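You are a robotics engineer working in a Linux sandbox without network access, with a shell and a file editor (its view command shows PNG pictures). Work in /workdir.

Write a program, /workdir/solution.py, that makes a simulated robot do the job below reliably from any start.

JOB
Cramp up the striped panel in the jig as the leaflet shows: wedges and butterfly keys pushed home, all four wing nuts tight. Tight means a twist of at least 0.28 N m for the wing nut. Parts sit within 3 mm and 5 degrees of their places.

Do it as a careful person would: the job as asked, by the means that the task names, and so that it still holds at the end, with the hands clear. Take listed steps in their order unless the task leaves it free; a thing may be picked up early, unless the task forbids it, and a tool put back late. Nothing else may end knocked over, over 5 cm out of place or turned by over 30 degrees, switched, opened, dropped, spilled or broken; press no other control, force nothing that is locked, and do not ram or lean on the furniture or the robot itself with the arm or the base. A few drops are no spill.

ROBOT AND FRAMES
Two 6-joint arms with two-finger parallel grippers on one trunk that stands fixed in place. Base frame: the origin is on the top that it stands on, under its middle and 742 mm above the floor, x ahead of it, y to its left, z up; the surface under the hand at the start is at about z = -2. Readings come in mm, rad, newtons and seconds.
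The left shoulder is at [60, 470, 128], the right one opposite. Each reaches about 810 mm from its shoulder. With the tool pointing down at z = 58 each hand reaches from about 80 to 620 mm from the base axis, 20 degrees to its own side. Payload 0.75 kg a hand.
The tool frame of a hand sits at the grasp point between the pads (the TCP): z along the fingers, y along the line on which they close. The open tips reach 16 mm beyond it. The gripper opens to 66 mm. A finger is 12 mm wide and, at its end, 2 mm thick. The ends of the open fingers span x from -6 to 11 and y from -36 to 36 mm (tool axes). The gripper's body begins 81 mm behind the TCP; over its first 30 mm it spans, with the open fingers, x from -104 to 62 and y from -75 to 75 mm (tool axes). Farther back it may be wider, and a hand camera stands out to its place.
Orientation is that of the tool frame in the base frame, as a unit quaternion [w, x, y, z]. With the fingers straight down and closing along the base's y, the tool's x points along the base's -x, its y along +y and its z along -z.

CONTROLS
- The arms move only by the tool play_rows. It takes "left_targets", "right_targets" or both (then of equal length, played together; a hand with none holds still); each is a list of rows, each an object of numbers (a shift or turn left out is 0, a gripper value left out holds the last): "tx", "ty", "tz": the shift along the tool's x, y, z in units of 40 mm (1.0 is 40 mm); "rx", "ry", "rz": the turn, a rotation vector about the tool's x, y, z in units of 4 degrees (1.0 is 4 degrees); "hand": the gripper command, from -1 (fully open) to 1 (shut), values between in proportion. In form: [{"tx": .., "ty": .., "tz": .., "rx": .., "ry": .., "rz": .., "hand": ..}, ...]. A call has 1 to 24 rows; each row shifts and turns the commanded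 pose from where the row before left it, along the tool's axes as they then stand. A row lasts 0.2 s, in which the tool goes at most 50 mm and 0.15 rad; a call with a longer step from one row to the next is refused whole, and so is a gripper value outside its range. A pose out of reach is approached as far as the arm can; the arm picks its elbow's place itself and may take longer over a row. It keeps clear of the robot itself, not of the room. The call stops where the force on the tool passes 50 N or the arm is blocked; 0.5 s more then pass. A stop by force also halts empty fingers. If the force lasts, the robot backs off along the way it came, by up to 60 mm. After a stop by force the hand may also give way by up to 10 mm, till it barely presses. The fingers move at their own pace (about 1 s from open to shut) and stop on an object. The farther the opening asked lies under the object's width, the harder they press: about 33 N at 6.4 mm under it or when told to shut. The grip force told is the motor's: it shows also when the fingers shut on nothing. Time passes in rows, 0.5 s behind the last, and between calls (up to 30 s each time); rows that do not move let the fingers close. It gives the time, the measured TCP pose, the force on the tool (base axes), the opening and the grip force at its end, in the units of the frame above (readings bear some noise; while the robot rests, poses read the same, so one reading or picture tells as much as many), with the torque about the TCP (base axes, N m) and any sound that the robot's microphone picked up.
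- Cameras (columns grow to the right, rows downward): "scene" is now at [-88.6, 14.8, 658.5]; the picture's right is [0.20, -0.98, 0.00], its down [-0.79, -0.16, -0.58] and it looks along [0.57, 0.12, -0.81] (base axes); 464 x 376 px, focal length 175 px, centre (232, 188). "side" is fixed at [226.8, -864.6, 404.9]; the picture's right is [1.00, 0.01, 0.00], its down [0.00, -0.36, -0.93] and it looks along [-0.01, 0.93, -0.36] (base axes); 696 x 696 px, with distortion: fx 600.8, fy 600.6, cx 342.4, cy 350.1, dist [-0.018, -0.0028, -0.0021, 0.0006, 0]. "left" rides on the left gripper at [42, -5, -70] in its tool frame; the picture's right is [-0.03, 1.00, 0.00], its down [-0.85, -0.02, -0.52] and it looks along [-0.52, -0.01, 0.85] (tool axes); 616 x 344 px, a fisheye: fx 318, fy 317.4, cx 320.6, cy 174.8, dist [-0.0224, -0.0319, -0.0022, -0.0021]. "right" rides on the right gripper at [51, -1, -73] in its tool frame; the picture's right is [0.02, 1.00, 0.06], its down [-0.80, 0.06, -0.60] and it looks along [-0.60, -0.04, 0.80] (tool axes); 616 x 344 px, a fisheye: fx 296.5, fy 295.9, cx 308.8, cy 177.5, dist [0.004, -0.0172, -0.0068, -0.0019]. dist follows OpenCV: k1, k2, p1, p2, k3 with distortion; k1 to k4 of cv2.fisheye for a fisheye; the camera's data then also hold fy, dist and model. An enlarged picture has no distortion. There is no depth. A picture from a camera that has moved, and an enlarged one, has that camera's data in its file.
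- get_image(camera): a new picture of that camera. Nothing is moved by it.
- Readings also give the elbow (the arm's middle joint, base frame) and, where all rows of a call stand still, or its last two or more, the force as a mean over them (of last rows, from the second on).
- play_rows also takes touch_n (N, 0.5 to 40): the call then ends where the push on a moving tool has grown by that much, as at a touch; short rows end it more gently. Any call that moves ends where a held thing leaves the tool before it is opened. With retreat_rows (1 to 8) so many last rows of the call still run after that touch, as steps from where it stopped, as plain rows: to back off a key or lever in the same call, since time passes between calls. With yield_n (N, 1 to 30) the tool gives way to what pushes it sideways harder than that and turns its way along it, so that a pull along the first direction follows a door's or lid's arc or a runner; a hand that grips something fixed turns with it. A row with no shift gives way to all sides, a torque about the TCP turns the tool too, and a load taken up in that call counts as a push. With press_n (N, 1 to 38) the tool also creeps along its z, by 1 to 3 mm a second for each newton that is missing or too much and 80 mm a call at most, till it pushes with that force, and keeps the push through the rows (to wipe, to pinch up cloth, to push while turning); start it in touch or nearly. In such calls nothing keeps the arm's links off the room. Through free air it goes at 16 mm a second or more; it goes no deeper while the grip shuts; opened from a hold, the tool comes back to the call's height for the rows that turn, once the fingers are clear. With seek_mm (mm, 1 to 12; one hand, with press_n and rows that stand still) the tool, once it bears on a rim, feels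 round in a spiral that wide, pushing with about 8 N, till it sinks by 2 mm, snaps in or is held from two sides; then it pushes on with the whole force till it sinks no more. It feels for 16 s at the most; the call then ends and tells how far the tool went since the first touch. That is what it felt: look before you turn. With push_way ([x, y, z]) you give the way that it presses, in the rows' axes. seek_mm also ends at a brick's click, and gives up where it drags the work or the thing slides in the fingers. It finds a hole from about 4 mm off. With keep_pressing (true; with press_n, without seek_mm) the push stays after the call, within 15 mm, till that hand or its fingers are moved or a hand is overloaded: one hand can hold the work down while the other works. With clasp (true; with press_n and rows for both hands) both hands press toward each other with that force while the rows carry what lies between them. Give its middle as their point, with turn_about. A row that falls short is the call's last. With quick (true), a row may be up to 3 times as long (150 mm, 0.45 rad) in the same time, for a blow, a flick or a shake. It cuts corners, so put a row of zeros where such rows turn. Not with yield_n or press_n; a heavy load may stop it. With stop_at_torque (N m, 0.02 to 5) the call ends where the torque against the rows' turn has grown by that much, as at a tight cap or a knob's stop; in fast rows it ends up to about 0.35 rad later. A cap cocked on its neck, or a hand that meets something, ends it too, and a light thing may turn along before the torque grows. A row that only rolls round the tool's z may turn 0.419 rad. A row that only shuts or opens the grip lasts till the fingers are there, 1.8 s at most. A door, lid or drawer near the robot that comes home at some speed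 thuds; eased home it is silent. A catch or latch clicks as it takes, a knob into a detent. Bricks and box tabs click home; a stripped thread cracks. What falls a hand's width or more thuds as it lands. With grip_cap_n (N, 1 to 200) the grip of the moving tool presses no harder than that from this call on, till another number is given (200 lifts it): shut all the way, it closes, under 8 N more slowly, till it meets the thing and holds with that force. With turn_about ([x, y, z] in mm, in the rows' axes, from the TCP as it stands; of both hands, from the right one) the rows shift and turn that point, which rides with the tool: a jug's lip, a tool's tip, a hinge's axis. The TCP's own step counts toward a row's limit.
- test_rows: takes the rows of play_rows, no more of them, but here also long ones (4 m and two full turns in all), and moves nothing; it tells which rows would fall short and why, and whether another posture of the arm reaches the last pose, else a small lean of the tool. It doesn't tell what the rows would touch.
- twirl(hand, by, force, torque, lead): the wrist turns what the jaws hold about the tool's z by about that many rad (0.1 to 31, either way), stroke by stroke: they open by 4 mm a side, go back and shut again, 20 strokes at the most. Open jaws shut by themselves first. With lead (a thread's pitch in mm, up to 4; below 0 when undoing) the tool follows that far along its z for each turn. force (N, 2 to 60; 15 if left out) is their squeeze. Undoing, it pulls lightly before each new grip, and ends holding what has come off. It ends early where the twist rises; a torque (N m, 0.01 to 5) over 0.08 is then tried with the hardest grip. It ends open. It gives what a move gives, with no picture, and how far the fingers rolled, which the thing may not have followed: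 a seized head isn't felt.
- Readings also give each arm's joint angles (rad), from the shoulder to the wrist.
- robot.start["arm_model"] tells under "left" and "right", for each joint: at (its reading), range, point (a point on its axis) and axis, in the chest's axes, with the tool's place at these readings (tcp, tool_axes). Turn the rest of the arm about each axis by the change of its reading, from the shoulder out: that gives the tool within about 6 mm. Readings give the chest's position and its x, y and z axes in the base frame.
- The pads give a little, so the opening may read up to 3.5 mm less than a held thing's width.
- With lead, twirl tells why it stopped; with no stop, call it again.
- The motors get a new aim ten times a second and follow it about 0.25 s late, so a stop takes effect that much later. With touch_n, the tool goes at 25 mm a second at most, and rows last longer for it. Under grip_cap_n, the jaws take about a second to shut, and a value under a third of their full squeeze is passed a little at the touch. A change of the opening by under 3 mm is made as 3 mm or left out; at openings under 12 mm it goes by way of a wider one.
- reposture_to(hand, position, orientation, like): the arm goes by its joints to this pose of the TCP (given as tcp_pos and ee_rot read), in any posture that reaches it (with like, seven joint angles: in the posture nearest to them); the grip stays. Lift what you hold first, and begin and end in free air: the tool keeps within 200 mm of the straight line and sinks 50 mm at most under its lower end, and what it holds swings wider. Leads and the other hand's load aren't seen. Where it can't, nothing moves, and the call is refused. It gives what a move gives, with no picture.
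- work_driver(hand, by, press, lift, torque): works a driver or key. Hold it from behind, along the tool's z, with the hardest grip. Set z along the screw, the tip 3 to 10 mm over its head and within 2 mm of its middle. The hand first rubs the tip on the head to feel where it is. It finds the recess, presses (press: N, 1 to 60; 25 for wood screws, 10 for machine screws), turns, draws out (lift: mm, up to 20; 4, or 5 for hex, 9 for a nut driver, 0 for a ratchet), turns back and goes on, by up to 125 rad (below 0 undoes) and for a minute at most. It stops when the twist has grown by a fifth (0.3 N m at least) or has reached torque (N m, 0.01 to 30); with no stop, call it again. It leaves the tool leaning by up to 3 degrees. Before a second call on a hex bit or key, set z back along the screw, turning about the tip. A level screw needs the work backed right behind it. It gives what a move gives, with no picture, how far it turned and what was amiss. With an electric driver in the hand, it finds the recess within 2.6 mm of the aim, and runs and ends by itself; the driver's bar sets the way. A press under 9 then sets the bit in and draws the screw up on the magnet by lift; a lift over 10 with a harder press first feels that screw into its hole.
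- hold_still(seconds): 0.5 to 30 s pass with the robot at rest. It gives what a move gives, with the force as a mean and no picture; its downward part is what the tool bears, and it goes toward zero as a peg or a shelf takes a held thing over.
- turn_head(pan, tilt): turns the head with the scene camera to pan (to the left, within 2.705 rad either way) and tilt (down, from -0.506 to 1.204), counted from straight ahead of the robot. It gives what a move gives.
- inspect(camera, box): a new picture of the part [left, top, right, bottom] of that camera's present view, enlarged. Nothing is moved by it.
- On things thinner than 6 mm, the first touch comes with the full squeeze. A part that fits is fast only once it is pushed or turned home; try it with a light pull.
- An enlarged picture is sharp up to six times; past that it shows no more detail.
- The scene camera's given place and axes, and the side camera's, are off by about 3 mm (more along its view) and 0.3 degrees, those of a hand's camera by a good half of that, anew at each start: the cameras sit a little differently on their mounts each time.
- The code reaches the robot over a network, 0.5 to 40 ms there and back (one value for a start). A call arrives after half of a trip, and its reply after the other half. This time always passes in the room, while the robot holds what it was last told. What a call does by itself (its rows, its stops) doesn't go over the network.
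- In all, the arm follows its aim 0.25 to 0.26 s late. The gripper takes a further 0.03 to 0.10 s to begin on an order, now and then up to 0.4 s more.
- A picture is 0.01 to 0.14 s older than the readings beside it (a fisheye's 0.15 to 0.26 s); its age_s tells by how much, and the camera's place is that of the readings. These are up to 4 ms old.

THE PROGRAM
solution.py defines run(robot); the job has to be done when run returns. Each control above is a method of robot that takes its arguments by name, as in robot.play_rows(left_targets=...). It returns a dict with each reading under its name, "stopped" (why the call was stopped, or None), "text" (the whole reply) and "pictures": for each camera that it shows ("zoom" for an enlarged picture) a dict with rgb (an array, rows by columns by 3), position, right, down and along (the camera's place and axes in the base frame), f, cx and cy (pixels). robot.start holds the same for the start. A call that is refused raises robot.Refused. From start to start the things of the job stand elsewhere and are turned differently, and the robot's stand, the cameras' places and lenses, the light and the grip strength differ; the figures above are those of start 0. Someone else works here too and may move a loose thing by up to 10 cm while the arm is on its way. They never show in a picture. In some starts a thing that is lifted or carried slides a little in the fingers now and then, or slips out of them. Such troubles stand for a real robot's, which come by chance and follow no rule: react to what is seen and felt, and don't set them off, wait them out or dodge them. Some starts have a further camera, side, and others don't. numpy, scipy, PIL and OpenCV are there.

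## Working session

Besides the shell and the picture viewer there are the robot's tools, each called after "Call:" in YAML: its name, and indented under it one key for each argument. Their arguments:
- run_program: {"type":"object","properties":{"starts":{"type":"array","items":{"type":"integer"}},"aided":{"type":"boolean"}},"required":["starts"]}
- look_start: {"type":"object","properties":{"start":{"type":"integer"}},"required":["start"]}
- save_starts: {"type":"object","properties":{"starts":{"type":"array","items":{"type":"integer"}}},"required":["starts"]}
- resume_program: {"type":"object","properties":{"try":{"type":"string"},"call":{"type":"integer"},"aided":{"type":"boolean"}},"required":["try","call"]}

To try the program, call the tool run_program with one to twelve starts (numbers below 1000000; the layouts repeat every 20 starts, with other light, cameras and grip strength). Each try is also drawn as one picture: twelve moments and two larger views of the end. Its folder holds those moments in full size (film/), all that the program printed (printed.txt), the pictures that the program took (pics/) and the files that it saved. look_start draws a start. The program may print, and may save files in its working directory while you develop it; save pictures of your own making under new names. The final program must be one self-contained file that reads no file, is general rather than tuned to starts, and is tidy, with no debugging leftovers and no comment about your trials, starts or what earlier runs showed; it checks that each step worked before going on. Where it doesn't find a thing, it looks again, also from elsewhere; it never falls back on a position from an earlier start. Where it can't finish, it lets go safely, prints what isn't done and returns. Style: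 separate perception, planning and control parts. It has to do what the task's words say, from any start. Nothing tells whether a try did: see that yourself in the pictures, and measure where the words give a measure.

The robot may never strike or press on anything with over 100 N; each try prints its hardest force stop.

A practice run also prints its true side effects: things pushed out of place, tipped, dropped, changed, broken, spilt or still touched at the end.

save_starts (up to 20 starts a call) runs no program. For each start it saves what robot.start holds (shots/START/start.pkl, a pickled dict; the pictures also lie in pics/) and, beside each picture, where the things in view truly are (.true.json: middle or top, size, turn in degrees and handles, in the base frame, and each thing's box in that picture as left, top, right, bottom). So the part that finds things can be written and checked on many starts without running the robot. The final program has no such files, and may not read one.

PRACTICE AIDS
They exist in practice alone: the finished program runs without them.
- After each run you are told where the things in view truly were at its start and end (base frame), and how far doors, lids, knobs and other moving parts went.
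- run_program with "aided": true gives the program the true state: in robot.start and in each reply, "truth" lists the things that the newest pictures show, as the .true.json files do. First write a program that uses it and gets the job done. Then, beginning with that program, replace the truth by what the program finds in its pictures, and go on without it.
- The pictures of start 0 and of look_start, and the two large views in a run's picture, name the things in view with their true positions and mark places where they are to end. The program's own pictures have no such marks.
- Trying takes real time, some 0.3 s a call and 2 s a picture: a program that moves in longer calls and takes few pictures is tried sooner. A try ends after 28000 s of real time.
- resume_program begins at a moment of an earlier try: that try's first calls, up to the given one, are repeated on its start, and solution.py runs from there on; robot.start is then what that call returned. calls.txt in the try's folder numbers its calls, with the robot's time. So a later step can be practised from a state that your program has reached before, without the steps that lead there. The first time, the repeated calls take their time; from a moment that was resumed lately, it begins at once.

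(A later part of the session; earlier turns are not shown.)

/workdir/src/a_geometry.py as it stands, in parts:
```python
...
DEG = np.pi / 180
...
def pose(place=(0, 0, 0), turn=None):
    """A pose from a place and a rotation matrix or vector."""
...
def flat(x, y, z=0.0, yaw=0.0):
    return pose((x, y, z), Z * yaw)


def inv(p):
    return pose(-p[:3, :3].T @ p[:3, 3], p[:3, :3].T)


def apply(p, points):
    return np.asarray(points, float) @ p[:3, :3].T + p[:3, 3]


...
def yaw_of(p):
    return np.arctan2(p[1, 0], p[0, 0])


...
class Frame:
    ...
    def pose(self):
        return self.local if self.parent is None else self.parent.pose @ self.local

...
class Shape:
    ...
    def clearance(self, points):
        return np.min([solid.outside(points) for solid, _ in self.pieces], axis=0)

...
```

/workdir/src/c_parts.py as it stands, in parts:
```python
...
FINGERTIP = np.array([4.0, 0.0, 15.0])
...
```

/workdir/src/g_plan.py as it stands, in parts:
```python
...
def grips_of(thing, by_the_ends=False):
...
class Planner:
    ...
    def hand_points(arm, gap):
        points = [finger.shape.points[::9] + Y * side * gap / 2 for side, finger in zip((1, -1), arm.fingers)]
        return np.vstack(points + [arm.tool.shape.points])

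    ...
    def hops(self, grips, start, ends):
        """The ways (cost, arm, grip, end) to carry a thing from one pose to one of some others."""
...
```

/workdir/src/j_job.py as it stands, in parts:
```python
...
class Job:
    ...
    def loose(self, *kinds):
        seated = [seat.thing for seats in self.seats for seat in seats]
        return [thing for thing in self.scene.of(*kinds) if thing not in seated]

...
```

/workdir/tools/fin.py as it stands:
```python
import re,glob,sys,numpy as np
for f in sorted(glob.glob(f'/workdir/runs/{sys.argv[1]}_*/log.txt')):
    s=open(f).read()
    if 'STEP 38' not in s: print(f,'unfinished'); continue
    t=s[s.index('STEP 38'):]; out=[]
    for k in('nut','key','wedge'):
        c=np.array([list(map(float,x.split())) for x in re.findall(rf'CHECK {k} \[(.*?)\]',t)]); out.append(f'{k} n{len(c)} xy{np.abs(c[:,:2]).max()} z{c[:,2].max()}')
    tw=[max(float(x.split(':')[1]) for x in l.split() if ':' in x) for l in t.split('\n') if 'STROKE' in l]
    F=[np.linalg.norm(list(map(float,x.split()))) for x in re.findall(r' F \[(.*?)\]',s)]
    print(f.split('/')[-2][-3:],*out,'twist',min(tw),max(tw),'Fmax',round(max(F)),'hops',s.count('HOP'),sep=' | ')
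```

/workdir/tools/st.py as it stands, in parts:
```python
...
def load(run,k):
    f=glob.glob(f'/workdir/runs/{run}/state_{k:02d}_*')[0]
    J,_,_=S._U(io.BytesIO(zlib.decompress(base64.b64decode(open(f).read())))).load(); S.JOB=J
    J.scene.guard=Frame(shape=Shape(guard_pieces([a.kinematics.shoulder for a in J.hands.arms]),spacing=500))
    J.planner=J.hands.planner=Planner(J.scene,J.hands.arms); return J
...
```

```bash
cd /workdir && cat > tools/t15.py <<'E'
from st import *
J=load('041_start148',18); P=J.planner; seat=J.seats[4][0]; w=J.loose('washer')[-1]
w.pose=flat(128,0,-2,yaw_of(J.scene.jig.pose))
H=P.hops(grips_of(w),w.pose,[w.pose]); print(len(H))
names=[t.kind for t in J.scene.things]+['trunk','leaflet','wall','guard']; T=[*J.scene.things,*J.scene.fixtures,J.scene.guard]
for c,a,g,e in H:
    if g.cost!=3: continue
    tool=w.pose@g.tool; pts=P.hand_points(a,g.width+7); beh=FINGERTIP[2]-pts[:,2]; W=apply(tool,pts)
    r=[((t.shape.clearance(apply(inv(t.pose),W))-0.08*beh).min().round(1),n) for t,n in zip(T,names) if t is not w]
    print(round(c,1),a.side,round(yaw_of(tool)/DEG),tool[:3,2].round(2),[(float(x),n) for x,n in sorted(r)[:2]],apply(tool,[FINGERTIP-5*X,FINGERTIP+5*X])[:,2].min().round(2))
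E
cd tools && time python t15.py | sort -t'(' -k2 -g -r | head -20
```

```text
7.0 right 2 [-0.1  -0.   -0.99] [(-3.3, 'wedge'), (0.7, 'bar')] -1.69
6.0 left 2 [-0.1  -0.   -0.99] [(-3.3, 'wedge'), (0.7, 'bar')] -1.69
8.6 right 32 [-0.09 -0.06 -0.99] [(-3.7, 'jig'), (-3.7, 'wedge')] -1.69
7.3 left 32 [-0.09 -0.06 -0.99] [(-3.7, 'jig'), (-3.7, 'wedge')] -1.69
11.8 left 62 [-0.05 -0.09 -0.99] [(-4.6, 'jig'), (-3.0, 'wedge')] -1.69
8.3 right -88 [-0.01  0.31 -0.95] [(-4.9, 'bar'), (0.1, 'jig')] -1.69
13.0 right -88 [-0.01  0.21 -0.98] [(-5.0, 'bar'), (-1.3, 'wedge')] -1.69
9.0 left 92 [-0.01  0.21 -0.98] [(-5.1, 'bar'), (-1.0, 'wedge')] -1.69
9.9 left 92 [-0.01  0.31 -0.95] [(-5.2, 'bar'), (0.1, 'jig')] -1.69
22.3 left 92 [-0.02  0.42 -0.91] [(-5.7, 'bar'), (0.4, 'jig')] -1.69
10.3 right 92 [-0.02  0.42 -0.91] [(-5.7, 'bar'), (0.4, 'jig')] -1.69
9.6 right -88 [-0.02  0.42 -0.91] [(-6.3, 'bar'), (0.0, 'jig')] -1.69
17.0 right -88 [ 0.02 -0.42 -0.91] [(-6.9, 'wedge'), (-0.8, 'bar')] -1.69
14.1 left 92 [ 0.01 -0.31 -0.95] [(-7.2, 'wedge'), (-0.9, 'jig')] -1.69
12.7 right -88 [ 0.01 -0.31 -0.95] [(-7.4, 'wedge'), (-1.0, 'jig')] -1.69
11.1 left 92 [ 0.02 -0.42 -0.91] [(-7.4, 'wedge'), (-1.4, 'jig')] -1.69
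7.2 right 122 [-0.06  0.09 -0.99] [(-9.1, 'jig'), (-7.7, 'wedge')] -1.69
5.9 left 122 [-0.06  0.09 -0.99] [(-9.1, 'jig'), (-7.7, 'wedge')] -1.69
8.8 right -118 [-0.05 -0.09 -0.99] [(-9.3, 'wedge'), (-8.7, 'jig')] -1.69
7.5 left -118 [-0.05 -0.09 -0.99] [(-9.3, 'wedge'), (-8.7, 'jig')] -1.69
real	0m2.003s
user	0m2.763s
sys	0m0.293s
```

Call:
run_program:
  starts: [142,143,144,145,146,149,151,153,156,157,158,159]

```text
start 142: the program ran to its end; ended at 1998 s after 1353 calls; force stops 0; side effects: none; picture: runs/042_start142/film.png
truly, at the start (base frame, mm): dark stave middle [105.0, 232.0, 9.0], turned -108.0 degrees; light stave middle [253.0, 256.0, 9.0], turned -74.0 degrees; dark stave middle [374.0, 245.0, 9.0], turned -79.0 degrees; butterfly key middle [508.0, 166.0, 11.0], turned -70.0 degrees; butterfly key middle [497.0, 249.0, 11.0], turned -102.0 degrees; butterfly key middle [453.0, 189.0, 11.0], turned -69.0 degrees; butterfly key middle [493.0, 316.0, 11.0], turned -65.0 degrees; clamping bar middle [230.0, -296.0, 11.0], turned 5.0 degrees; clamping bar middle [361.0, -376.0, 11.0], turned 4.0 degrees; red wedge middle [557.0, -446.0, 47.0], turned 94.0 degrees; red wedge middle [562.0, -516.0, 47.0], turned 94.0 degrees; thick washer middle [437.0, -455.0, 21.0], turned -81.0 degrees; thick washer middle [443.0, -525.0, 21.0], turned -93.0 degrees; thick washer middle [497.0, -451.0, 21.0], turned -70.0 degrees; thick washer middle [501.0, -520.0, 21.0], turned -89.0 degrees; wing nut middle [307.0, -472.0, 20.0], turned 31.0 degrees
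truly, at the end (base frame, mm): dark stave middle [369.0, -80.0, 44.0], turned 97.0 degrees; light stave middle [316.0, -86.0, 44.0], turned 97.0 degrees; dark stave middle [263.0, -92.0, 44.0], turned -83.0 degrees; butterfly key middle [281.0, -23.0, 56.0], turned -83.0 degrees; butterfly key middle [340.0, -60.0, 56.0], turned 97.0 degrees; butterfly key middle [351.0, -149.0, 56.0], turned 97.0 degrees; butterfly key middle [293.0, -112.0, 56.0], turned -83.0 degrees; clamping bar middle [303.0, 28.0, 66.0], turned -173.0 degrees; clamping bar middle [329.0, -201.0, 66.0], turned -173.0 degrees; red wedge middle [225.0, -49.0, 56.0], turned 97.0 degrees; red wedge middle [237.0, -146.0, 56.0], turned 97.0 degrees; thick washer middle [223.0, -214.0, 81.0], turned -132.0 degrees; thick washer middle [437.0, -187.0, 81.0], turned -90.0 degrees; thick washer middle [194.0, 14.0, 81.0], turned 142.0 degrees; thick washer middle [409.0, 40.0, 81.0], turned -50.0 degrees; wing nut middle [438.0, -187.0, 95.0], turned -32.0 degrees
DONE 1353 2349

start 143: the program ran to its end; ended at 2295 s after 1529 calls; force stops 0; side effects: none; picture: runs/042_start143/film.png
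truly, at the start (base frame, mm): dark stave middle [154.0, 161.0, 10.0], turned -93.0 degrees; light stave middle [289.0, 321.0, 10.0], turned -76.0 degrees; dark stave middle [446.0, 258.0, 10.0], turned -102.0 degrees; butterfly key middle [486.0, 56.0, 12.0], turned -50.0 degrees; butterfly key middle [494.0, 130.0, 12.0], turned -80.0 degrees; butterfly key middle [593.0, 264.0, 12.0], turned -69.0 degrees; butterfly key middle [567.0, 174.0, 12.0], turned -88.0 degrees; clamping bar middle [412.0, -287.0, 12.0], turned 0.0 degrees; clamping bar middle [325.0, -370.0, 12.0], turned 7.0 degrees; red wedge middle [458.0, -481.0, 46.0], turned 84.0 degrees; red wedge middle [451.0, -548.0, 46.0], turned 84.0 degrees; thick washer middle [343.0, -469.0, 21.0], turned 77.0 degrees; thick washer middle [336.0, -536.0, 21.0], turned 75.0 degrees; thick washer middle [400.0, -476.0, 21.0], turned -89.0 degrees; thick washer middle [393.0, -542.0, 21.0], turned -77.0 degrees; wing nut middle [223.0, -478.0, 20.0], turned -49.0 degrees
truly, at the end (base frame, mm): dark stave middle [272.0, -79.0, 43.0], turned -94.0 degrees; light stave middle [323.0, -82.0, 43.0], turned 86.0 degrees; dark stave middle [375.0, -85.0, 43.0], turned 86.0 degrees; butterfly key middle [296.0, -102.0, 55.0], turned 86.0 degrees; butterfly key middle [351.0, -62.0, 55.0], turned -94.0 degrees; butterfly key middle [345.0, -148.0, 55.0], turned 86.0 degrees; butterfly key middle [302.0, -16.0, 56.0], turned -94.0 degrees; clamping bar middle [331.0, 30.0, 65.0], turned 176.0 degrees; clamping bar middle [316.0, -194.0, 65.0], turned -4.0 degrees; red wedge middle [237.0, -125.0, 55.0], turned 86.0 degrees; red wedge middle [243.0, -30.0, 55.0], turned 86.0 degrees; thick washer middle [421.0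, -200.0, 79.0], turned 169.0 degrees; thick washer middle [211.0, -187.0, 79.0], turned -162.0 degrees; thick washer middle [435.0, 22.0, 79.0], turned 115.0 degrees; thick washer middle [225.0, 35.0, 79.0], turned -48.0 degrees; wing nut middle [211.0, -186.0, 92.0], turned 129.0 degrees
TROUBLE 355 the key is not where it was
TROUBLE 381 the key is not in the fingers
DONE 1529 2832

start 144: the program ran to its end; ended at 2191 s after 1464 calls; force stops 0; side effects: none; picture: runs/042_start144/film.png
truly, at the start (base frame, mm): dark stave middle [285.0, 308.0, 10.0], turned -98.0 degrees; light stave middle [155.0, 224.0, 10.0], turned -95.0 degrees; dark stave middle [382.0, 266.0, 10.0], turned -86.0 degrees; butterfly key middle [528.0, 148.0, 12.0], turned -50.0 degrees; butterfly key middle [552.0, 224.0, 12.0], turned -115.0 degrees; butterfly key middle [582.0, 272.0, 12.0], turned -61.0 degrees; butterfly key middle [478.0, 239.0, 12.0], turned -73.0 degrees; clamping bar middle [348.0, -294.0, 12.0], turned 3.0 degrees; clamping bar middle [348.0, -374.0, 12.0], turned 6.0 degrees; red wedge middle [490.0, -447.0, 48.0], turned 107.0 degrees; red wedge middle [510.0, -514.0, 48.0], turned 107.0 degrees; thick washer middle [374.0, -482.0, 21.0], turned -91.0 degrees; thick washer middle [394.0, -548.0, 21.0], turned -54.0 degrees; thick washer middle [432.0, -465.0, 21.0], turned 82.0 degrees; thick washer middle [451.0, -532.0, 21.0], turned 87.0 degrees; wing nut middle [260.0, -531.0, 21.0], turned 99.0 degrees
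truly, at the end (base frame, mm): dark stave middle [392.0, -79.0, 45.0], turned 92.0 degrees; light stave middle [338.0, -80.0, 45.0], turned 92.0 degrees; dark stave middle [285.0, -82.0, 45.0], turned -88.0 degrees; butterfly key middle [309.0, -14.0, 57.0], turned -88.0 degrees; butterfly key middle [312.0, -104.0, 57.0], turned -88.0 degrees; butterfly key middle [367.0, -147.0, 57.0], turned -89.0 degrees; butterfly key middle [364.0, -57.0, 57.0], turned -88.0 degrees; clamping bar middle [341.0, -198.0, 68.0], turned -178.0 degrees; clamping bar middle [335.0, 36.0, 68.0], turned -179.0 degrees; red wedge middle [253.0, -134.0, 57.0], turned -88.0 degrees; red wedge middle [250.0, -34.0, 57.0], turned -88.0 degrees; thick washer middle [232.0, -199.0, 82.0], turned -137.0 degrees; thick washer middle [451.0, -193.0, 82.0], turned -72.0 degrees; thick washer middle [224.0, 32.0, 82.0], turned -114.0 degrees; thick washer middle [444.0, 38.0, 82.0], turned -167.0 degrees; wing nut middle [225.0, 32.0, 96.0], turned 153.0 degrees
TROUBLE 417 the bar is not where it was
DONE 1464 2590

start 145: the program ran to its end; ended at 2237 s after 1504 calls; force stops 0; side effects: none; picture: runs/042_start145/film.png
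truly, at the start (base frame, mm): dark stave middle [101.0, 262.0, 1.0], turned -118.0 degrees; light stave middle [371.0, 322.0, 1.0], turned -102.0 degrees; dark stave middle [253.0, 293.0, 1.0], turned -94.0 degrees; butterfly key middle [545.0, 179.0, 3.0], turned -57.0 degrees; butterfly key middle [447.0, 227.0, 3.0], turned -89.0 degrees; butterfly key middle [504.0, 354.0, 3.0], turned -96.0 degrees; butterfly key middle [523.0, 411.0, 3.0], turned -58.0 degrees; clamping bar middle [443.0, -230.0, 3.0], turned 7.0 degrees; clamping bar middle [408.0, -310.0, 3.0], turned 9.0 degrees; red wedge middle [529.0, -393.0, 37.0], turned 98.0 degrees; red wedge middle [539.0, -459.0, 37.0], turned 98.0 degrees; thick washer middle [417.0, -410.0, 12.0], turned -90.0 degrees; thick washer middle [426.0, -476.0, 12.0], turned 86.0 degrees; thick washer middle [472.0, -402.0, 12.0], turned -77.0 degrees; thick washer middle [482.0, -468.0, 12.0], turned 112.0 degrees; wing nut middle [294.0, -430.0, 12.0], turned 10.0 degrees
truly, at the end (base frame, mm): dark stave middle [381.0, -30.0, 34.0], turned 95.0 degrees; light stave middle [331.0, -34.0, 34.0], turned -85.0 degrees; dark stave middle [280.0, -39.0, 34.0], turned -85.0 degrees; butterfly key middle [299.0, 27.0, 46.0], turned -85.0 degrees; butterfly key middle [362.0, -95.0, 46.0], turned -85.0 degrees; butterfly key middle [354.0, -11.0, 46.0], turned -85.0 degrees; butterfly key middle [307.0, -58.0, 46.0], turned -85.0 degrees; clamping bar middle [321.0, 75.0, 56.0], turned 5.0 degrees; clamping bar middle [339.0, -145.0, 56.0], turned -175.0 degrees; red wedge middle [245.0, 6.0, 46.0], turned 95.0 degrees; red wedge middle [253.0, -89.0, 46.0], turned 95.0 degrees; thick washer middle [443.0, -135.0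, 70.0], turned 143.0 degrees; thick washer middle [237.0, -153.0, 70.0], turned -12.0 degrees; thick washer middle [218.0, 66.0, 70.0], turned 64.0 degrees; thick washer middle [424.0, 83.0, 70.0], turned -162.0 degrees; wing nut middle [218.0, 65.0, 83.0], turned 74.0 degrees
DONE 1504 2613

start 146: the program ran to its end; ended at 2078 s after 1403 calls; force stops 0; side effects: none; picture: runs/042_start146/film.png
truly, at the start (base frame, mm): dark stave middle [257.0, 272.0, 6.0], turned -123.0 degrees; light stave middle [137.0, 262.0, 6.0], turned -103.0 degrees; dark stave middle [392.0, 283.0, 6.0], turned -112.0 degrees; butterfly key middle [542.0, 144.0, 8.0], turned -57.0 degrees; butterfly key middle [556.0, 218.0, 8.0], turned -115.0 degrees; butterfly key middle [559.0, 265.0, 8.0], turned -83.0 degrees; butterfly key middle [515.0, 323.0, 8.0], turned -68.0 degrees; clamping bar middle [276.0, -269.0, 8.0], turned -8.0 degrees; clamping bar middle [373.0, -352.0, 8.0], turned -9.0 degrees; red wedge middle [455.0, -429.0, 41.0], turned -83.0 degrees; red wedge middle [462.0, -494.0, 41.0], turned 96.0 degrees; thick washer middle [344.0, -442.0, 17.0], turned 80.0 degrees; thick washer middle [352.0, -506.0, 17.0], turned 104.0 degrees; thick washer middle [399.0, -436.0, 17.0], turned -89.0 degrees; thick washer middle [407.0, -500.0, 17.0], turned -89.0 degrees; wing nut middle [223.0, -454.0, 17.0], turned -56.0 degrees
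truly, at the end (base frame, mm): dark stave middle [271.0, -70.0, 38.0], turned -90.0 degrees; light stave middle [321.0, -70.0, 38.0], turned 90.0 degrees; dark stave middle [370.0, -70.0, 38.0], turned 90.0 degrees; butterfly key middle [295.0, -91.0, 50.0], turned -90.0 degrees; butterfly key middle [296.0, -8.0, 50.0], turned -90.0 degrees; butterfly key middle [345.0, -132.0, 50.0], turned -90.0 degrees; butterfly key middle [346.0, -49.0, 50.0], turned -90.0 degrees; clamping bar middle [320.0, -178.0, 59.0], turned 180.0 degrees; clamping bar middle [322.0, 37.0, 59.0], turned 0.0 degrees; red wedge middle [241.0, -25.0, 50.0], turned -90.0 degrees; red wedge middle [241.0, -117.0, 50.0], turned 90.0 degrees; thick washer middle [220.0, -178.0, 73.0], turned -175.0 degrees; thick washer middle [422.0, -177.0, 73.0], turned -54.0 degrees; thick washer middle [219.0, 36.0, 73.0], turned 84.0 degrees; thick washer middle [422.0, 36.0, 73.0], turned -8.0 degrees; wing nut middle [219.0, -177.0, 86.0], turned -108.0 degrees
DONE 1403 2768

start 149: the program ran to its end; ended at 3064 s after 1757 calls; force stops 0; side effects: none; picture: runs/042_start149/film.png
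truly, at the start (base frame, mm): dark stave middle [110.0, 216.0, 9.0], turned -100.0 degrees; light stave middle [373.0, 303.0, 9.0], turned -82.0 degrees; dark stave middle [260.0, 291.0, 9.0], turned -63.0 degrees; butterfly key middle [437.0, 120.0, 11.0], turned -100.0 degrees; butterfly key middle [452.0, 228.0, 11.0], turned -97.0 degrees; butterfly key middle [513.0, 226.0, 11.0], turned -107.0 degrees; butterfly key middle [513.0, 307.0, 11.0], turned -101.0 degrees; clamping bar middle [295.0, -251.0, 11.0], turned -6.0 degrees; clamping bar middle [279.0, -337.0, 11.0], turned 3.0 degrees; red wedge middle [472.0, -443.0, 46.0], turned 86.0 degrees; red wedge middle [467.0, -511.0, 46.0], turned 86.0 degrees; thick washer middle [354.0, -435.0, 20.0], turned -105.0 degrees; thick washer middle [350.0, -503.0, 20.0], turned -99.0 degrees; thick washer middle [412.0, -439.0, 20.0], turned 110.0 degrees; thick washer middle [407.0, -507.0, 20.0], turned 72.0 degrees; wing nut middle [225.0, -445.0, 20.0], turned 101.0 degrees
truly, at the end (base frame, mm): dark stave middle [240.0, -57.0, 43.0], turned -92.0 degrees; light stave middle [292.0, -59.0, 43.0], turned -92.0 degrees; dark stave middle [345.0, -61.0, 43.0], turned 88.0 degrees; butterfly key middle [268.0, 8.0, 55.0], turned -92.0 degrees; butterfly key middle [316.0, -125.0, 56.0], turned 88.0 degrees; butterfly key middle [265.0, -80.0, 55.0], turned -92.0 degrees; butterfly key middle [319.0, -38.0, 55.0], turned -92.0 degrees; clamping bar middle [288.0, -173.0, 65.0], turned -2.0 degrees; clamping bar middle [297.0, 55.0, 65.0], turned 178.0 degrees; red wedge middle [206.0, -104.0, 55.0], turned 88.0 degrees; red wedge middle [209.0, -7.0, 55.0], turned 88.0 degrees; thick washer middle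 [395.0, -176.0, 80.0], turned -107.0 degrees; thick washer middle [181.0, -169.0, 80.0], turned 24.0 degrees; thick washer middle [403.0, 50.0, 79.0], turned 172.0 degrees; thick washer middle [189.0, 58.0, 80.0], turned 164.0 degrees; wing nut middle [189.0, 58.0, 93.0], turned 118.0 degrees
TROUBLE 607 the nut is not where it was
TROUBLE 622 no hand can have a look
TROUBLE 754 no loose nut is to be seen
TROUBLE 769 no hand can have a look
TROUBLE 828 no loose nut is to be seen
TROUBLE 850 no hand can have a look
TROUBLE 901 no loose nut is to be seen
TROUBLE 916 no hand can have a look
TROUBLE 916 no hand can have a look
TROUBLE 968 no loose nut is to be seen
TROUBLE 982 no hand can have a look
TROUBLE 988 no hand can have a look
DONE 1757 3712

start 151: the program ran to its end; ended at 2133 s after 1400 calls; force stops 0; side effects: none; picture: runs/042_start151/film.png
truly, at the start (base frame, mm): dark stave middle [188.0, 249.0, 2.0], turned -121.0 degrees; light stave middle [349.0, 373.0, 2.0], turned -76.0 degrees; dark stave middle [446.0, 368.0, 2.0], turned -85.0 degrees; butterfly key middle [513.0, 183.0, 4.0], turned -107.0 degrees; butterfly key middle [561.0, 271.0, 4.0], turned -110.0 degrees; butterfly key middle [522.0, 337.0, 4.0], turned -116.0 degrees; butterfly key middle [559.0, 395.0, 4.0], turned -129.0 degrees; clamping bar middle [351.0, -210.0, 4.0], turned -2.0 degrees; clamping bar middle [322.0, -280.0, 4.0], turned 1.0 degrees; red wedge middle [531.0, -363.0, 41.0], turned 93.0 degrees; red wedge middle [534.0, -435.0, 41.0], turned 91.0 degrees; thick washer middle [407.0, -368.0, 14.0], turned 76.0 degrees; thick washer middle [411.0, -440.0, 14.0], turned 111.0 degrees; thick washer middle [469.0, -365.0, 14.0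], turned 97.0 degrees; thick washer middle [472.0, -438.0, 14.0], turned -82.0 degrees; wing nut middle [275.0, -387.0, 13.0], turned -137.0 degrees
truly, at the end (base frame, mm): dark stave middle [394.0, -1.0, 38.0], turned 86.0 degrees; light stave middle [338.0, 2.0, 38.0], turned -94.0 degrees; dark stave middle [283.0, 5.0, 38.0], turned -94.0 degrees; butterfly key middle [309.0, -20.0, 50.0], turned -94.0 degrees; butterfly key middle [315.0, 73.0, 50.0], turned -93.0 degrees; butterfly key middle [361.0, -68.0, 50.0], turned -93.0 degrees; butterfly key middle [367.0, 24.0, 50.0], turned 86.0 degrees; clamping bar middle [330.0, -118.0, 61.0], turned 176.0 degrees; clamping bar middle [345.0, 120.0, 61.0], turned -3.0 degrees; red wedge middle [253.0, 58.0, 50.0], turned 86.0 degrees; red wedge middle [247.0, -43.0, 50.0], turned 86.0 degrees; thick washer middle [219.0, -109.0, 76.0], turned 10.0 degrees; thick washer middle [443.0, -124.0, 76.0], turned 133.0 degrees; thick washer middle [233.0, 126.0, 76.0], turned -162.0 degrees; thick washer middle [457.0, 114.0, 76.0], turned 99.0 degrees; wing nut middle [233.0, 127.0, 90.0], turned -37.0 degrees
TROUBLE 39 the dark stave is not where it was
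DONE 1400 2578

start 153: the program ran to its end; ended at 2307 s after 1586 calls; force stops 0; side effects: none; picture: runs/042_start153/film.png
truly, at the start (base frame, mm): dark stave middle [229.0, 492.0, 9.0], turned -72.0 degrees; light stave middle [461.0, 422.0, 9.0], turned -111.0 degrees; dark stave middle [342.0, 461.0, 9.0], turned -93.0 degrees; butterfly key middle [498.0, 325.0, 11.0], turned -86.0 degrees; butterfly key middle [554.0, 374.0, 11.0], turned -84.0 degrees; butterfly key middle [560.0, 438.0, 11.0], turned -74.0 degrees; butterfly key middle [626.0, 461.0, 11.0], turned -80.0 degrees; clamping bar middle [460.0, -108.0, 11.0], turned -9.0 degrees; clamping bar middle [193.0, -148.0, 11.0], turned -9.0 degrees; red wedge middle [471.0, -325.0, 45.0], turned 90.0 degrees; red wedge middle [471.0, -392.0, 45.0], turned 90.0 degrees; thick washer middle [358.0, -325.0, 20.0], turned 80.0 degrees; thick washer middle [357.0, -391.0, 20.0], turned 92.0 degrees; thick washer middle [414.0, -326.0, 20.0], turned 103.0 degrees; thick washer middle [414.0, -391.0, 20.0], turned -102.0 degrees; wing nut middle [261.0, -312.0, 19.0], turned 98.0 degrees
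truly, at the end (base frame, mm): dark stave middle [292.0, 102.0, 42.0], turned -96.0 degrees; light stave middle [342.0, 97.0, 42.0], turned -96.0 degrees; dark stave middle [393.0, 91.0, 42.0], turned 84.0 degrees; butterfly key middle [370.0, 115.0, 53.0], turned -96.0 degrees; butterfly key middle [315.0, 78.0, 54.0], turned -96.0 degrees; butterfly key middle [360.0, 31.0, 54.0], turned -96.0 degrees; butterfly key middle [324.0, 163.0, 54.0], turned 84.0 degrees; clamping bar middle [329.0, -11.0, 63.0], turned -6.0 degrees; clamping bar middle [353.0, 207.0, 63.0], turned 174.0 degrees; red wedge middle [267.0, 153.0, 53.0], turned -96.0 degrees; red wedge middle [256.0, 59.0, 54.0], turned -96.0 degrees; thick washer middle [227.0, 0.0, 77.0], turned 158.0 degrees; thick washer middle [433.0, -22.0, 77.0], turned 116.0 degrees; thick washer middle [252.0, 217.0, 77.0], turned 42.0 degrees; thick washer middle [456.0, 194.0, 77.0], turned 72.0 degrees; wing nut middle [252.0, 217.0, 90.0], turned 91.0 degrees
DONE 1586 2876

start 156: the program ran to its end; ended at 2138 s after 1450 calls; force stops 0; side effects: none; picture: runs/042_start156/film.png
truly, at the start (base frame, mm): dark stave middle [92.0, 221.0, 5.0], turned -80.0 degrees; light stave middle [213.0, 244.0, 5.0], turned -107.0 degrees; dark stave middle [313.0, 303.0, 5.0], turned -96.0 degrees; butterfly key middle [338.0, 135.0, 7.0], turned -53.0 degrees; butterfly key middle [439.0, 112.0, 7.0], turned -103.0 degrees; butterfly key middle [447.0, 216.0, 7.0], turned -94.0 degrees; butterfly key middle [448.0, 408.0, 7.0], turned -105.0 degrees; clamping bar middle [445.0, -251.0, 7.0], turned 16.0 degrees; clamping bar middle [374.0, -333.0, 7.0], turned 4.0 degrees; red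 wedge middle [491.0, -447.0, 39.0], turned 84.0 degrees; red wedge middle [484.0, -510.0, 39.0], turned 84.0 degrees; thick washer middle [383.0, -435.0, 15.0], turned -95.0 degrees; thick washer middle [376.0, -498.0, 15.0], turned -105.0 degrees; thick washer middle [436.0, -441.0, 15.0], turned -120.0 degrees; thick washer middle [429.0, -505.0, 15.0], turned -85.0 degrees; wing nut middle [293.0, -411.0, 15.0], turned 79.0 degrees
truly, at the end (base frame, mm): dark stave middle [253.0, -80.0, 37.0], turned -83.0 degrees; light stave middle [301.0, -74.0, 37.0], turned 97.0 degrees; dark stave middle [349.0, -68.0, 36.0], turned 97.0 degrees; butterfly key middle [270.0, -17.0, 48.0], turned -84.0 degrees; butterfly key middle [280.0, -98.0, 48.0], turned -83.0 degrees; butterfly key middle [333.0, -131.0, 48.0], turned 97.0 degrees; butterfly key middle [323.0, -51.0, 48.0], turned -83.0 degrees; clamping bar middle [313.0, -179.0, 57.0], turned -173.0 degrees; clamping bar middle [290.0, 29.0, 57.0], turned 7.0 degrees; red wedge middle [229.0, -129.0, 48.0], turned 97.0 degrees; red wedge middle [219.0, -40.0, 48.0], turned 97.0 degrees; thick washer middle [411.0, -166.0, 70.0], turned 124.0 degrees; thick washer middle [216.0, -190.0, 70.0], turned -158.0 degrees; thick washer middle [387.0, 41.0, 70.0], turned -36.0 degrees; thick washer middle [191.0, 17.0, 70.0], turned 140.0 degrees; wing nut middle [411.0, -166.0, 82.0], turned -19.0 degrees
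DONE 1450 2878

start 157: the program ran to its end; ended at 2117 s after 1429 calls; force stops 0; side effects: none; picture: runs/042_start157/film.png
truly, at the start (base frame, mm): dark stave middle [138.0, 248.0, 1.0], turned -110.0 degrees; light stave middle [414.0, 337.0, 1.0], turned 79.0 degrees; dark stave middle [261.0, 354.0, 1.0], turned 81.0 degrees; butterfly key middle [496.0, 132.0, 3.0], turned -127.0 degrees; butterfly key middle [583.0, 198.0, 3.0], turned -80.0 degrees; butterfly key middle [607.0, 267.0, 3.0], turned -79.0 degrees; butterfly key middle [571.0, 333.0, 3.0], turned -130.0 degrees; clamping bar middle [361.0, -244.0, 3.0], turned 1.0 degrees; clamping bar middle [285.0, -298.0, 3.0], turned -5.0 degrees; red wedge middle [432.0, -403.0, 38.0], turned 94.0 degrees; red wedge middle [437.0, -470.0, 38.0], turned 94.0 degrees; thick washer middle [317.0, -412.0, 12.0], turned 110.0 degrees; thick washer middle [320.0, -479.0, 12.0], turned 98.0 degrees; thick washer middle [373.0, -407.0, 12.0], turned 107.0 degrees; thick washer middle [378.0, -474.0, 12.0], turned 87.0 degrees; wing nut middle [197.0, -430.0, 12.0], turned 66.0 degrees
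truly, at the end (base frame, mm): dark stave middle [271.0, -18.0, 35.0], turned -94.0 degrees; light stave middle [323.0, -21.0, 35.0], turned -94.0 degrees; dark stave middle [374.0, -25.0, 35.0], turned 86.0 degrees; butterfly key middle [344.0, -87.0, 47.0], turned 87.0 degrees; butterfly key middle [302.0, 45.0, 47.0], turned -94.0 degrees; butterfly key middle [295.0, -41.0, 47.0], turned -94.0 degrees; butterfly key middle [350.0, -1.0, 47.0], turned 86.0 degrees; clamping bar middle [329.0, 90.0, 57.0], turned -4.0 degrees; clamping bar middle [316.0, -133.0, 57.0], turned 176.0 degrees; red wedge middle [243.0, 31.0, 47.0], turned 86.0 degrees; red wedge middle [236.0, -64.0, 47.0], turned 86.0 degrees; thick washer middle [420.0, -140.0, 71.0], turned 101.0 degrees; thick washer middle [210.0, -126.0, 71.0], turned -177.0 degrees; thick washer middle [226.0, 96.0, 71.0], turned 159.0 degrees; thick washer middle [435.0, 82.0, 71.0], turned 80.0 degrees; wing nut middle [210.0, -126.0, 84.0], turned 148.0 degrees
TROUBLE 319 the key is not where it was
DONE 1429 2645

start 158: the program ran to its end; ended at 2192 s after 1427 calls; force stops 0; side effects: none; picture: runs/042_start158/film.png
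truly, at the start (base frame, mm): dark stave middle [99.0, 172.0, 2.0], turned -95.0 degrees; light stave middle [276.0, 359.0, 2.0], turned -81.0 degrees; dark stave middle [408.0, 283.0, 2.0], turned -88.0 degrees; butterfly key middle [503.0, 201.0, 4.0], turned -90.0 degrees; butterfly key middle [475.0, 256.0, 4.0], turned -83.0 degrees; butterfly key middle [554.0, 339.0, 4.0], turned -58.0 degrees; butterfly key middle [497.0, 365.0, 4.0], turned -53.0 degrees; clamping bar middle [410.0, -254.0, 4.0], turned 6.0 degrees; clamping bar middle [353.0, -342.0, 4.0], turned -8.0 degrees; red wedge middle [593.0, -455.0, 40.0], turned 84.0 degrees; red wedge middle [586.0, -525.0, 40.0], turned 84.0 degrees; thick washer middle [473.0, -443.0, 14.0], turned 91.0 degrees; thick washer middle [466.0, -512.0, 14.0], turned 65.0 degrees; thick washer middle [533.0, -449.0, 14.0], turned -89.0 degrees; thick washer middle [526.0, -518.0, 14.0], turned -125.0 degrees; wing nut middle [373.0, -429.0, 13.0], turned 123.0 degrees
truly, at the end (base frame, mm): dark stave middle [386.0, -47.0, 37.0], turned 92.0 degrees; light stave middle [333.0, -49.0, 37.0], turned 92.0 degrees; dark stave middle [279.0, -51.0, 37.0], turned -88.0 degrees; butterfly key middle [358.0, -25.0, 49.0], turned 92.0 degrees; butterfly key middle [362.0, -115.0, 49.0], turned -88.0 degrees; butterfly key middle [304.0, 17.0, 49.0], turned 92.0 degrees; butterfly key middle [307.0, -73.0, 49.0], turned -88.0 degrees; clamping bar middle [336.0, -166.0, 60.0], turned 2.0 degrees; clamping bar middle [328.0, 67.0, 60.0], turned -178.0 degrees; red wedge middle [248.0, -103.0, 49.0], turned 92.0 degrees; red wedge middle [245.0, -4.0, 49.0], turned 92.0 degrees; thick washer middle [228.0, -169.0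, 74.0], turned -170.0 degrees; thick washer middle [445.0, -161.0, 74.0], turned 76.0 degrees; thick washer middle [438.0, 69.0, 74.0], turned -164.0 degrees; thick washer middle [220.0, 61.0, 74.0], turned 179.0 degrees; wing nut middle [220.0, 62.0, 88.0], turned -165.0 degrees
DONE 1427 2479

start 159: the program ran to its end; ended at 2364 s after 1556 calls; force stops 0; side effects: none; picture: runs/042_start159/film.png
truly, at the start (base frame, mm): dark stave middle [242.0, 490.0, 1.0], turned -89.0 degrees; light stave middle [354.0, 482.0, 1.0], turned -103.0 degrees; dark stave middle [449.0, 402.0, 1.0], turned -102.0 degrees; butterfly key middle [561.0, 312.0, 3.0], turned -70.0 degrees; butterfly key middle [650.0, 360.0, 3.0], turned -134.0 degrees; butterfly key middle [531.0, 384.0, 3.0], turned -135.0 degrees; butterfly key middle [663.0, 467.0, 3.0], turned -79.0 degrees; clamping bar middle [407.0, -130.0, 3.0], turned -15.0 degrees; clamping bar middle [283.0, -161.0, 3.0], turned -8.0 degrees; red wedge middle [523.0, -340.0, 38.0], turned 75.0 degrees; red wedge middle [506.0, -404.0, 38.0], turned 75.0 degrees; thick washer middle [413.0, -310.0, 12.0], turned -112.0 degrees; thick washer middle [395.0, -374.0, 12.0], turned 58.0 degrees; thick washer middle [467.0, -325.0, 12.0], turned -88.0 degrees; thick washer middle [450.0, -388.0, 12.0], turned -134.0 degrees; wing nut middle [290.0, -281.0, 12.0], turned -109.0 degrees
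truly, at the end (base frame, mm): dark stave middle [308.0, 96.0, 35.0], turned -95.0 degrees; light stave middle [359.0, 91.0, 35.0], turned -95.0 degrees; dark stave middle [410.0, 87.0, 35.0], turned 85.0 degrees; butterfly key middle [378.0, 25.0, 46.0], turned -95.0 degrees; butterfly key middle [331.0, 72.0, 46.0], turned 85.0 degrees; butterfly key middle [386.0, 111.0, 46.0], turned 85.0 degrees; butterfly key middle [339.0, 157.0, 47.0], turned -95.0 degrees; clamping bar middle [347.0, -18.0, 56.0], turned 175.0 degrees; clamping bar middle [368.0, 202.0, 56.0], turned -5.0 degrees; red wedge middle [281.0, 147.0, 46.0], turned 85.0 degrees; red wedge middle [272.0, 53.0, 46.0], turned 85.0 degrees; thick washer middle [452.0, -27.0, 70.0], turned 139.0 degrees; thick washer middle [245.0, -8.0, 70.0], turned 35.0 degrees; thick washer middle [472.0, 191.0, 70.0], turned 40.0 degrees; thick washer middle [266.0, 212.0, 70.0], turned 95.0 degrees; wing nut middle [245.0, -8.0, 83.0], turned -167.0 degrees
DONE 1556 2806
```

```bash
cd /workdir && python tools/fin.py 042; grep -a "TROUBLE\|SEEK\|HOP\|STEP" runs/042_start149/log.txt | awk -F'[][ ]' '$2>=590 && $2<=1120' | cut -c1-130
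```

```text
142 | nut n4 xy0.2 z-0.4 | key n4 xy0.4 z0.1 | wedge n2 xy0.8 z-0.3 | twist | 0.91 | 1.39 | Fmax | 28 | hops | 22
143 | nut n4 xy0.2 z-0.4 | key n4 xy0.6 z0.7 | wedge n2 xy0.7 z-0.5 | twist | 0.92 | 0.97 | Fmax | 26 | hops | 24
144 | nut n4 xy0.1 z-0.1 | key n4 xy0.5 z0.3 | wedge n2 xy1.0 z-0.4 | twist | 0.9 | 1.34 | Fmax | 28 | hops | 24
145 | nut n4 xy0.2 z-0.3 | key n4 xy0.4 z0.5 | wedge n2 xy0.6 z-0.3 | twist | 0.98 | 1.07 | Fmax | 27 | hops | 23
146 | nut n4 xy0.2 z-0.7 | key n4 xy0.4 z0.1 | wedge n2 xy0.5 z-0.4 | twist | 0.78 | 1.3 | Fmax | 28 | hops | 21
149 | nut n4 xy0.2 z-0.1 | key n4 xy0.3 z0.6 | wedge n2 xy0.4 z-0.3 | twist | 0.91 | 1.21 | Fmax | 30 | hops | 23
151 | nut n4 xy0.1 z0.0 | key n4 xy0.6 z0.4 | wedge n2 xy0.2 z-0.4 | twist | 0.91 | 1.14 | Fmax | 25 | hops | 26
153 | nut n4 xy0.2 z-0.2 | key n4 xy0.4 z0.4 | wedge n2 xy0.5 z-0.1 | twist | 0.93 | 1.51 | Fmax | 29 | hops | 26
156 | nut n4 xy0.2 z-0.4 | key n4 xy0.5 z0.6 | wedge n2 xy0.6 z-0.3 | twist | 0.92 | 1.08 | Fmax | 30 | hops | 21
157 | nut n4 xy0.3 z-0.3 | key n4 xy0.3 z0.4 | wedge n2 xy0.8 z-0.3 | twist | 0.93 | 1.45 | Fmax | 28 | hops | 25
158 | nut n4 xy0.2 z-0.3 | key n4 xy0.4 z0.4 | wedge n2 xy0.3 z-0.5 | twist | 0.91 | 0.98 | Fmax | 32 | hops | 23
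159 | nut n4 xy0.2 z-0.2 | key n4 xy0.3 z0.5 | wedge n2 xy1.0 z-0.4 | twist | 0.92 | 1.49 | Fmax | 31 | hops | 26
[603 907s] HOP nut [116.  -2.  -2.] [0. 0. 1.] left cost 0 w 39 leans [6, 6] to [396.  53.  88.] True 0.0s
[607 919s] TROUBLE the nut is not where it was
[622 926s] TROUBLE no hand can have a look
[625 942s] SEEK nut [120.  -3.  57.] 7 0.33 [176.1  27.4  17. ] [-0.    0.89 -0.45]
[629 958s] SEEK nut [ 700. -614.   63.] 1 0.27 [ 755.4 -639.9    6.6] [0.56 0.81 0.14]
[633 974s] SEEK nut [185. -95. 114.] 1 0.2 [187.6 -43.5  58.6] [ 0.01  0.78 -0.63]
[636 984s] SEEK nut [ 165. -185.   70.] 1 0.26 [ 166.2 -162.3   80.7] [ 0.59  0.8  -0.03]
[639 996s] SEEK nut [180.  -4. 113.] 0 0.3 [263.5  30.8  76.2] [-0.03  1.    0.05]
[642 1009s] SEEK nut [ 179. -138.   69.] 0 0.26 [ 180.3 -139.4   51.3] [-0.44  0.78  0.44]
[646 1025s] SEEK nut [184. 140.  56.] 0 0.34 [170.2  63.6  34.4] [-0.07  0.8  -0.6 ]
[650 1040s] SEEK nut [328.  -1. 112.] 0 0.0 [279.    8.3  59.8] [0.32 0.95 0.  ]
[655 1056s] SEEK nut [ 331. -141.  111.] 0 0.35 [ 332.1 -132.9   59.8] [-0.32  0.95 -0.  ]
[658 1065s] SEEK nut [ 332. -132.  111.] 1 0.21 [419.9 -88.8   6.1] [0. 1. 0.]
[662 1077s] SEEK nut [331. 141.  57.] 0 0.32 [385.3  83.9  18.3] [-0.32  0.95 -0.  ]
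[666 1092s] SEEK nut [ 183. -280.   58.] 0 0.42 [ 175.4 -173.    84.3] [0.32 0.95 0.  ]
[669 1101s] SEEK nut [ 174. -173.  138.] 1 0.43 [ 179.  -135.6   18.3] [-0.32  0.95 -0.  ]
[672 1109s] SEEK nut [ 178. -136.   69.] 1 0.38 [ 178.7 -133.9   20.4] [-0.19  0.97 -0.11]
[676 1124s] SEEK nut [180. 279.  58.] 0 0.23 [140.3 358.    4.8] [-0.    0.89 -0.45]
[680 1133s] SEEK nut [ 333. -282.   60.] 0 0.0 [ 319.3 -204.1   19.3] [0.32 0.92 0.21]
[684 1146s] SEEK nut [329. 282.  56.] 0 0.16 [420.7 363.9   7.7] [ 0.08  0.74 -0.67]
[684 1146s] HOP nut [ 285. -468.    8.] [ 0. -0.  1.] right cost 0 w 39 leans [25, 25] to [396.  53.  88.] True 0.8s
[705 1184s] STEP 23 <lambda> [('nut', array([-106.,  112.]))] real 1398
[705 1184s] HOP nut [ 222. -440.    8.] [-0.  0.  1.] right cost 0 w 39 leans [12, 12] to [184.  59.  88.] True 0.0s
[726 1220s] STEP 24 <lambda> [('nut', array([ 106., -112.]))] real 1441
[726 1220s] HOP nut [ 217. -497.    8.] [0. 0. 1.] right cost 0 w 39 leans [25, 25] to [ 389. -172.   88.] True 0.5s
[754 1262s] STEP 25 <lambda> [('nut', array([-106., -112.]))] real 1489
[754 1262s] TROUBLE no loose nut is to be seen
[769 1269s] TROUBLE no hand can have a look
[772 1281s] SEEK nut [ 701. -613.   63.] 1 0.22 [ 753.4 -617.     4.8] [ 0.    0.89 -0.45]
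[776 1295s] SEEK nut [227.  88. 107.] 1 0.21 [219.3 100.3  17. ] [ 0.    0.89 -0.45]
[780 1312s] SEEK nut [ 690. -579.   63.] 1 0.23 [ 696.3 -591.4    6.1] [-0.  1. -0.]
[785 1330s] SEEK nut [333.   0. 114.] 0 0.32 [281.7   8.2  66.2] [-0.56  0.82  0.06]
[790 1347s] SEEK nut [ 334. -143.  113.] 0 0.33 [ 409.4 -146.5   18.3] [0.32 0.95 0.  ]
[793 1356s] SEEK nut [180.   2. 113.] 0 0.12 [255.9  32.   81.5] [ 0.09  0.99 -0.12]
[796 1367s] SEEK nut [ 180. -141.   70.] 0 0.07 [ 174.9 -140.    60.4] [ 0.32  0.84 -0.45]
[800 1382s] SEEK nut [332. 138.  61.] 0 0.39 [338.8 100.4  18.3] [0.32 0.95 0.  ]
[803 1393s] SEEK nut [335. 104.  97.] 1 0.45 [414.2  -1.6  18.3] [-0.32  0.95  0.  ]
[807 1408s] SEEK nut [417.  -5.  56.] 1 0.27 [425.8 -85.1   6.1] [0.32 0.95 0.  ]
[811 1424s] SEEK nut [480.   0.  62.] 0 0.03 [442.7  44.7  75.7] [-0.04  0.99  0.09]
[814 1430s] SEEK nut [ 479. -138.   56.] 0 0.29 [ 411.7 -199.7    6.1] [-0.32  0.95  0.  ]
[818 1445s] SEEK nut [186. 140.  59.] 0 0.4 [231.6 104.6  22. ] [-0.13  0.98  0.11]
[821 1456s] SEEK nut [232. 101.  74.] 1 0.3 [252.3   9.   73. ] [-0.    0.89 -0.45]
[825 1471s] SEEK nut [ 331. -281.   60.] 0 0.0 [ 262.5 -183.6   51.9] [-0.05 -0.01  1.  ]
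[828 1481s] SEEK nut [ 180. -281.   57.] 0 0.34 [ 171.9 -168.1   88.3] [-0.32  0.95 -0.  ]
[828 1481s] TROUBLE no loose nut is to be seen
[846 1504s] SEEK nut [198.  97.  74.] 1 0.21 [208.7  99.5  17.5] [-0.05  0.98 -0.2 ]
[850 1518s] SEEK nut [ 701. -620.   63.] 1 0.24 [ 773.  -546.     4.8] [ 0.    0.89 -0.45]
[850 1518s] TROUBLE no hand can have a look
[854 1530s] SEEK nut [ 686. -574.   59.] 1 0.25 [ 702.3 -607.6    9. ] [0. 0. 1.]
[860 1549s] SEEK nut [332.  -1. 115.] 0 0.52 [428.8  88.5   4.8] [-0.    0.89 -0.45]
[863 1560s] SEEK nut [427.  88.  56.] 1 0.51 [391.4  46.6  89.5] [0. 0. 1.]
[867 1577s] SEEK nut [393.  47. 139.] 1 0.4 [393.4  79.   18.3] [ 0.  1. -0.]
[871 1590s] SEEK nut [ 330. -140.  113.] 0 0.24 [ 419.8 -153.4    6.1] [-0.32  0.95 -0.  ]
[874 1598s] SEEK nut [180.  -0. 110.] 0 0.24 [196.   32.8  18.3] [-0.32  0.95  0.  ]
[877 1609s] SEEK nut [ 180. -140.   73.] 0 0.33 [ 186.  -150.9   53.5] [-0.01  1.    0.  ]
[881 1625s] SEEK nut [331. 139.  61.] 0 0.32 [409.1 100.   19.1] [-0.59  0.8   0.1 ]
[884 1636s] SEEK nut [480.   2.  58.] 0 0.0 [506.9 -42.3   6.1] [-0.32  0.95  0.  ]
[889 1651s] SEEK nut [ 480. -141.   56.] 0 0.0 [ 369.4 -110.    19.3] [-0.23  0.97  0.08]
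[894 1666s] SEEK nut [177. 139.  56.] 0 0.0 [286.8 105.3   8.6] [-0.    1.    0.02]
[898 1678s] SEEK nut [ 332. -281.   58.] 0 0.18 [ 291.  -218.5   49.4] [0.56 0.77 0.31]
[901 1687s] SEEK nut [ 178. -280.   58.] 0 0.28 [  91.8 -367.7    6.1] [-0.32  0.95  0.  ]
[901 1687s] TROUBLE no loose nut is to be seen
[916 1699s] TROUBLE no hand can have a look
[916 1699s] TROUBLE no hand can have a look
[919 1712s] SEEK nut [ 703. -613.   63.] 1 0.27 [ 700.1 -613.6    9. ] [ 0. -0.  1.]
[923 1726s] SEEK nut [227.  91. 103.] 1 0.31 [165.9  15.5  21.3] [0. 0. 1.]
[927 1741s] SEEK nut [330.  -1. 111.] 0 0.0 [281.    9.8  59.8] [0.32 0.95 0.  ]
[932 1758s] SEEK nut [ 329. -142.  112.] 0 0.25 [ 304.6 -142.9   59.8] [0.32 0.95 0.  ]
[935 1766s] SEEK nut [180.   3. 113.] 0 0.31 [201.  -87.2  18.7] [0.37 0.93 0.05]
[938 1778s] SEEK nut [ 180. -140.   70.] 0 0.33 [ 177.3 -159.1   83. ] [ 0.    0.89 -0.45]
[942 1793s] SEEK nut [332. 140.  59.] 0 0.29 [394.6  98.2  17. ] [ 0.    0.89 -0.45]
[945 1805s] SEEK nut [479.   3.  58.] 0 0.33 [421.9  82.8   6.1] [0. 1. 0.]
[950 1822s] SEEK nut [ 482. -143.   59.] 0 0.33 [ 385.1 -145.5   18.3] [-0.32  0.95  0.  ]
[955 1837s] SEEK nut [182. 138.  59.] 0 0.47 [286.9 103.3  18.3] [-0.32  0.95  0.  ]
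[958 1847s] SEEK nut [286. 103.  71.] 1 0.19 [259.7  21.1  62.8] [-0.  0.  1.]
[962 1860s] SEEK nut [ 332. -280.   58.] 0 0.0 [ 270.9 -208.8   21. ] [-0.07 -0.09  0.99]
[965 1870s] SEEK nut [ 180. -280.   59.] 0 0.41 [ 183.3 -166.1   86.6] [-0.32  0.95  0.  ]
[968 1880s] SEEK nut [ 181. -167.  140.] 1 0.35 [ 168.8 -171.9   84.3] [-0.32  0.95  0.  ]
[968 1880s] TROUBLE no loose nut is to be seen
[982 1889s] TROUBLE no hand can have a look
[985 1900s] SEEK nut [ 701. -611.   60.] 1 0.21 [ 752.  -637.     4.8] [ 0.    0.89 -0.45]
[988 1909s] SEEK nut [ 441. -462.   67.] 1 0.23 [ 351.1 -501.9   15.8] [ 0.32  0.95 -0.  ]
[988 1909s] TROUBLE no hand can have a look
[992 1926s] SEEK nut [332.  -2. 109.] 0 0.0 [279.4   8.9  59.8] [0.32 0.95 0.  ]
[995 1934s] SEEK nut [ 329. -139.  112.] 0 0.17 [ 330.8 -123.1   63.7] [0.23 0.95 0.21]
[998 1942s] SEEK nut [181.  -0. 113.] 0 0.68 [62.7 -0.7  9. ] [-0. -0.  1.]
[1002 1956s] SEEK nut [62. -2. 63.] 1 0.74 [61.8 -0.8  9. ] [-0.  0.  1.]
[1002 1956s] HOP nut [62. -1. -2.] [-0.  0.  1.] right cost 0 w 39 leans [25, 25] to [ 176. -165.   88.] True 0.4s
[1038 2019s] STEP 26 run_down [('nut', array([106., 112.]))] real 2495
```

```bash
cd /workdir && ls runs/042_start149/v | awk '$1>="0600" && $1<"0630"'; python tools/show.py 042_start149 606 607 625 998 raw c=2 2>&1 | tail -3; cp runs/042_start149/v/0622.jpg view/b.jpg; python -c "
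import cv2;im=cv2.imread('view/b.jpg');print(im.shape);cv2.imwrite('view/b.png',cv2.resize(im,None,fx=.6,fy=.6,interpolation=cv2.INTER_AREA))"
```

```text
0607.jpg
0622.jpg
0624.jpg
0625.jpg
0628.jpg
0629.jpg
  File "/workdir/tools/shapes_dev.py", line 2, in <module>
    from c_fit import *
ModuleNotFoundError: No module named 'c_fit'
(1128, 1856, 3)
```

```bash
cd /workdir && sed -i 's/from c_fit import/from d_fit import/' tools/*.py && python tools/show.py 042_start149 607 625 998 1002 raw c=2 2>&1 | tail -3; ls -la view/a.png view/b.png
```

```text
-rw-r--r-- 1 agent agent 734609 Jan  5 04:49 view/a.png
-rw-r--r-- 1 agent agent 940103 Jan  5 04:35 view/b.png
```

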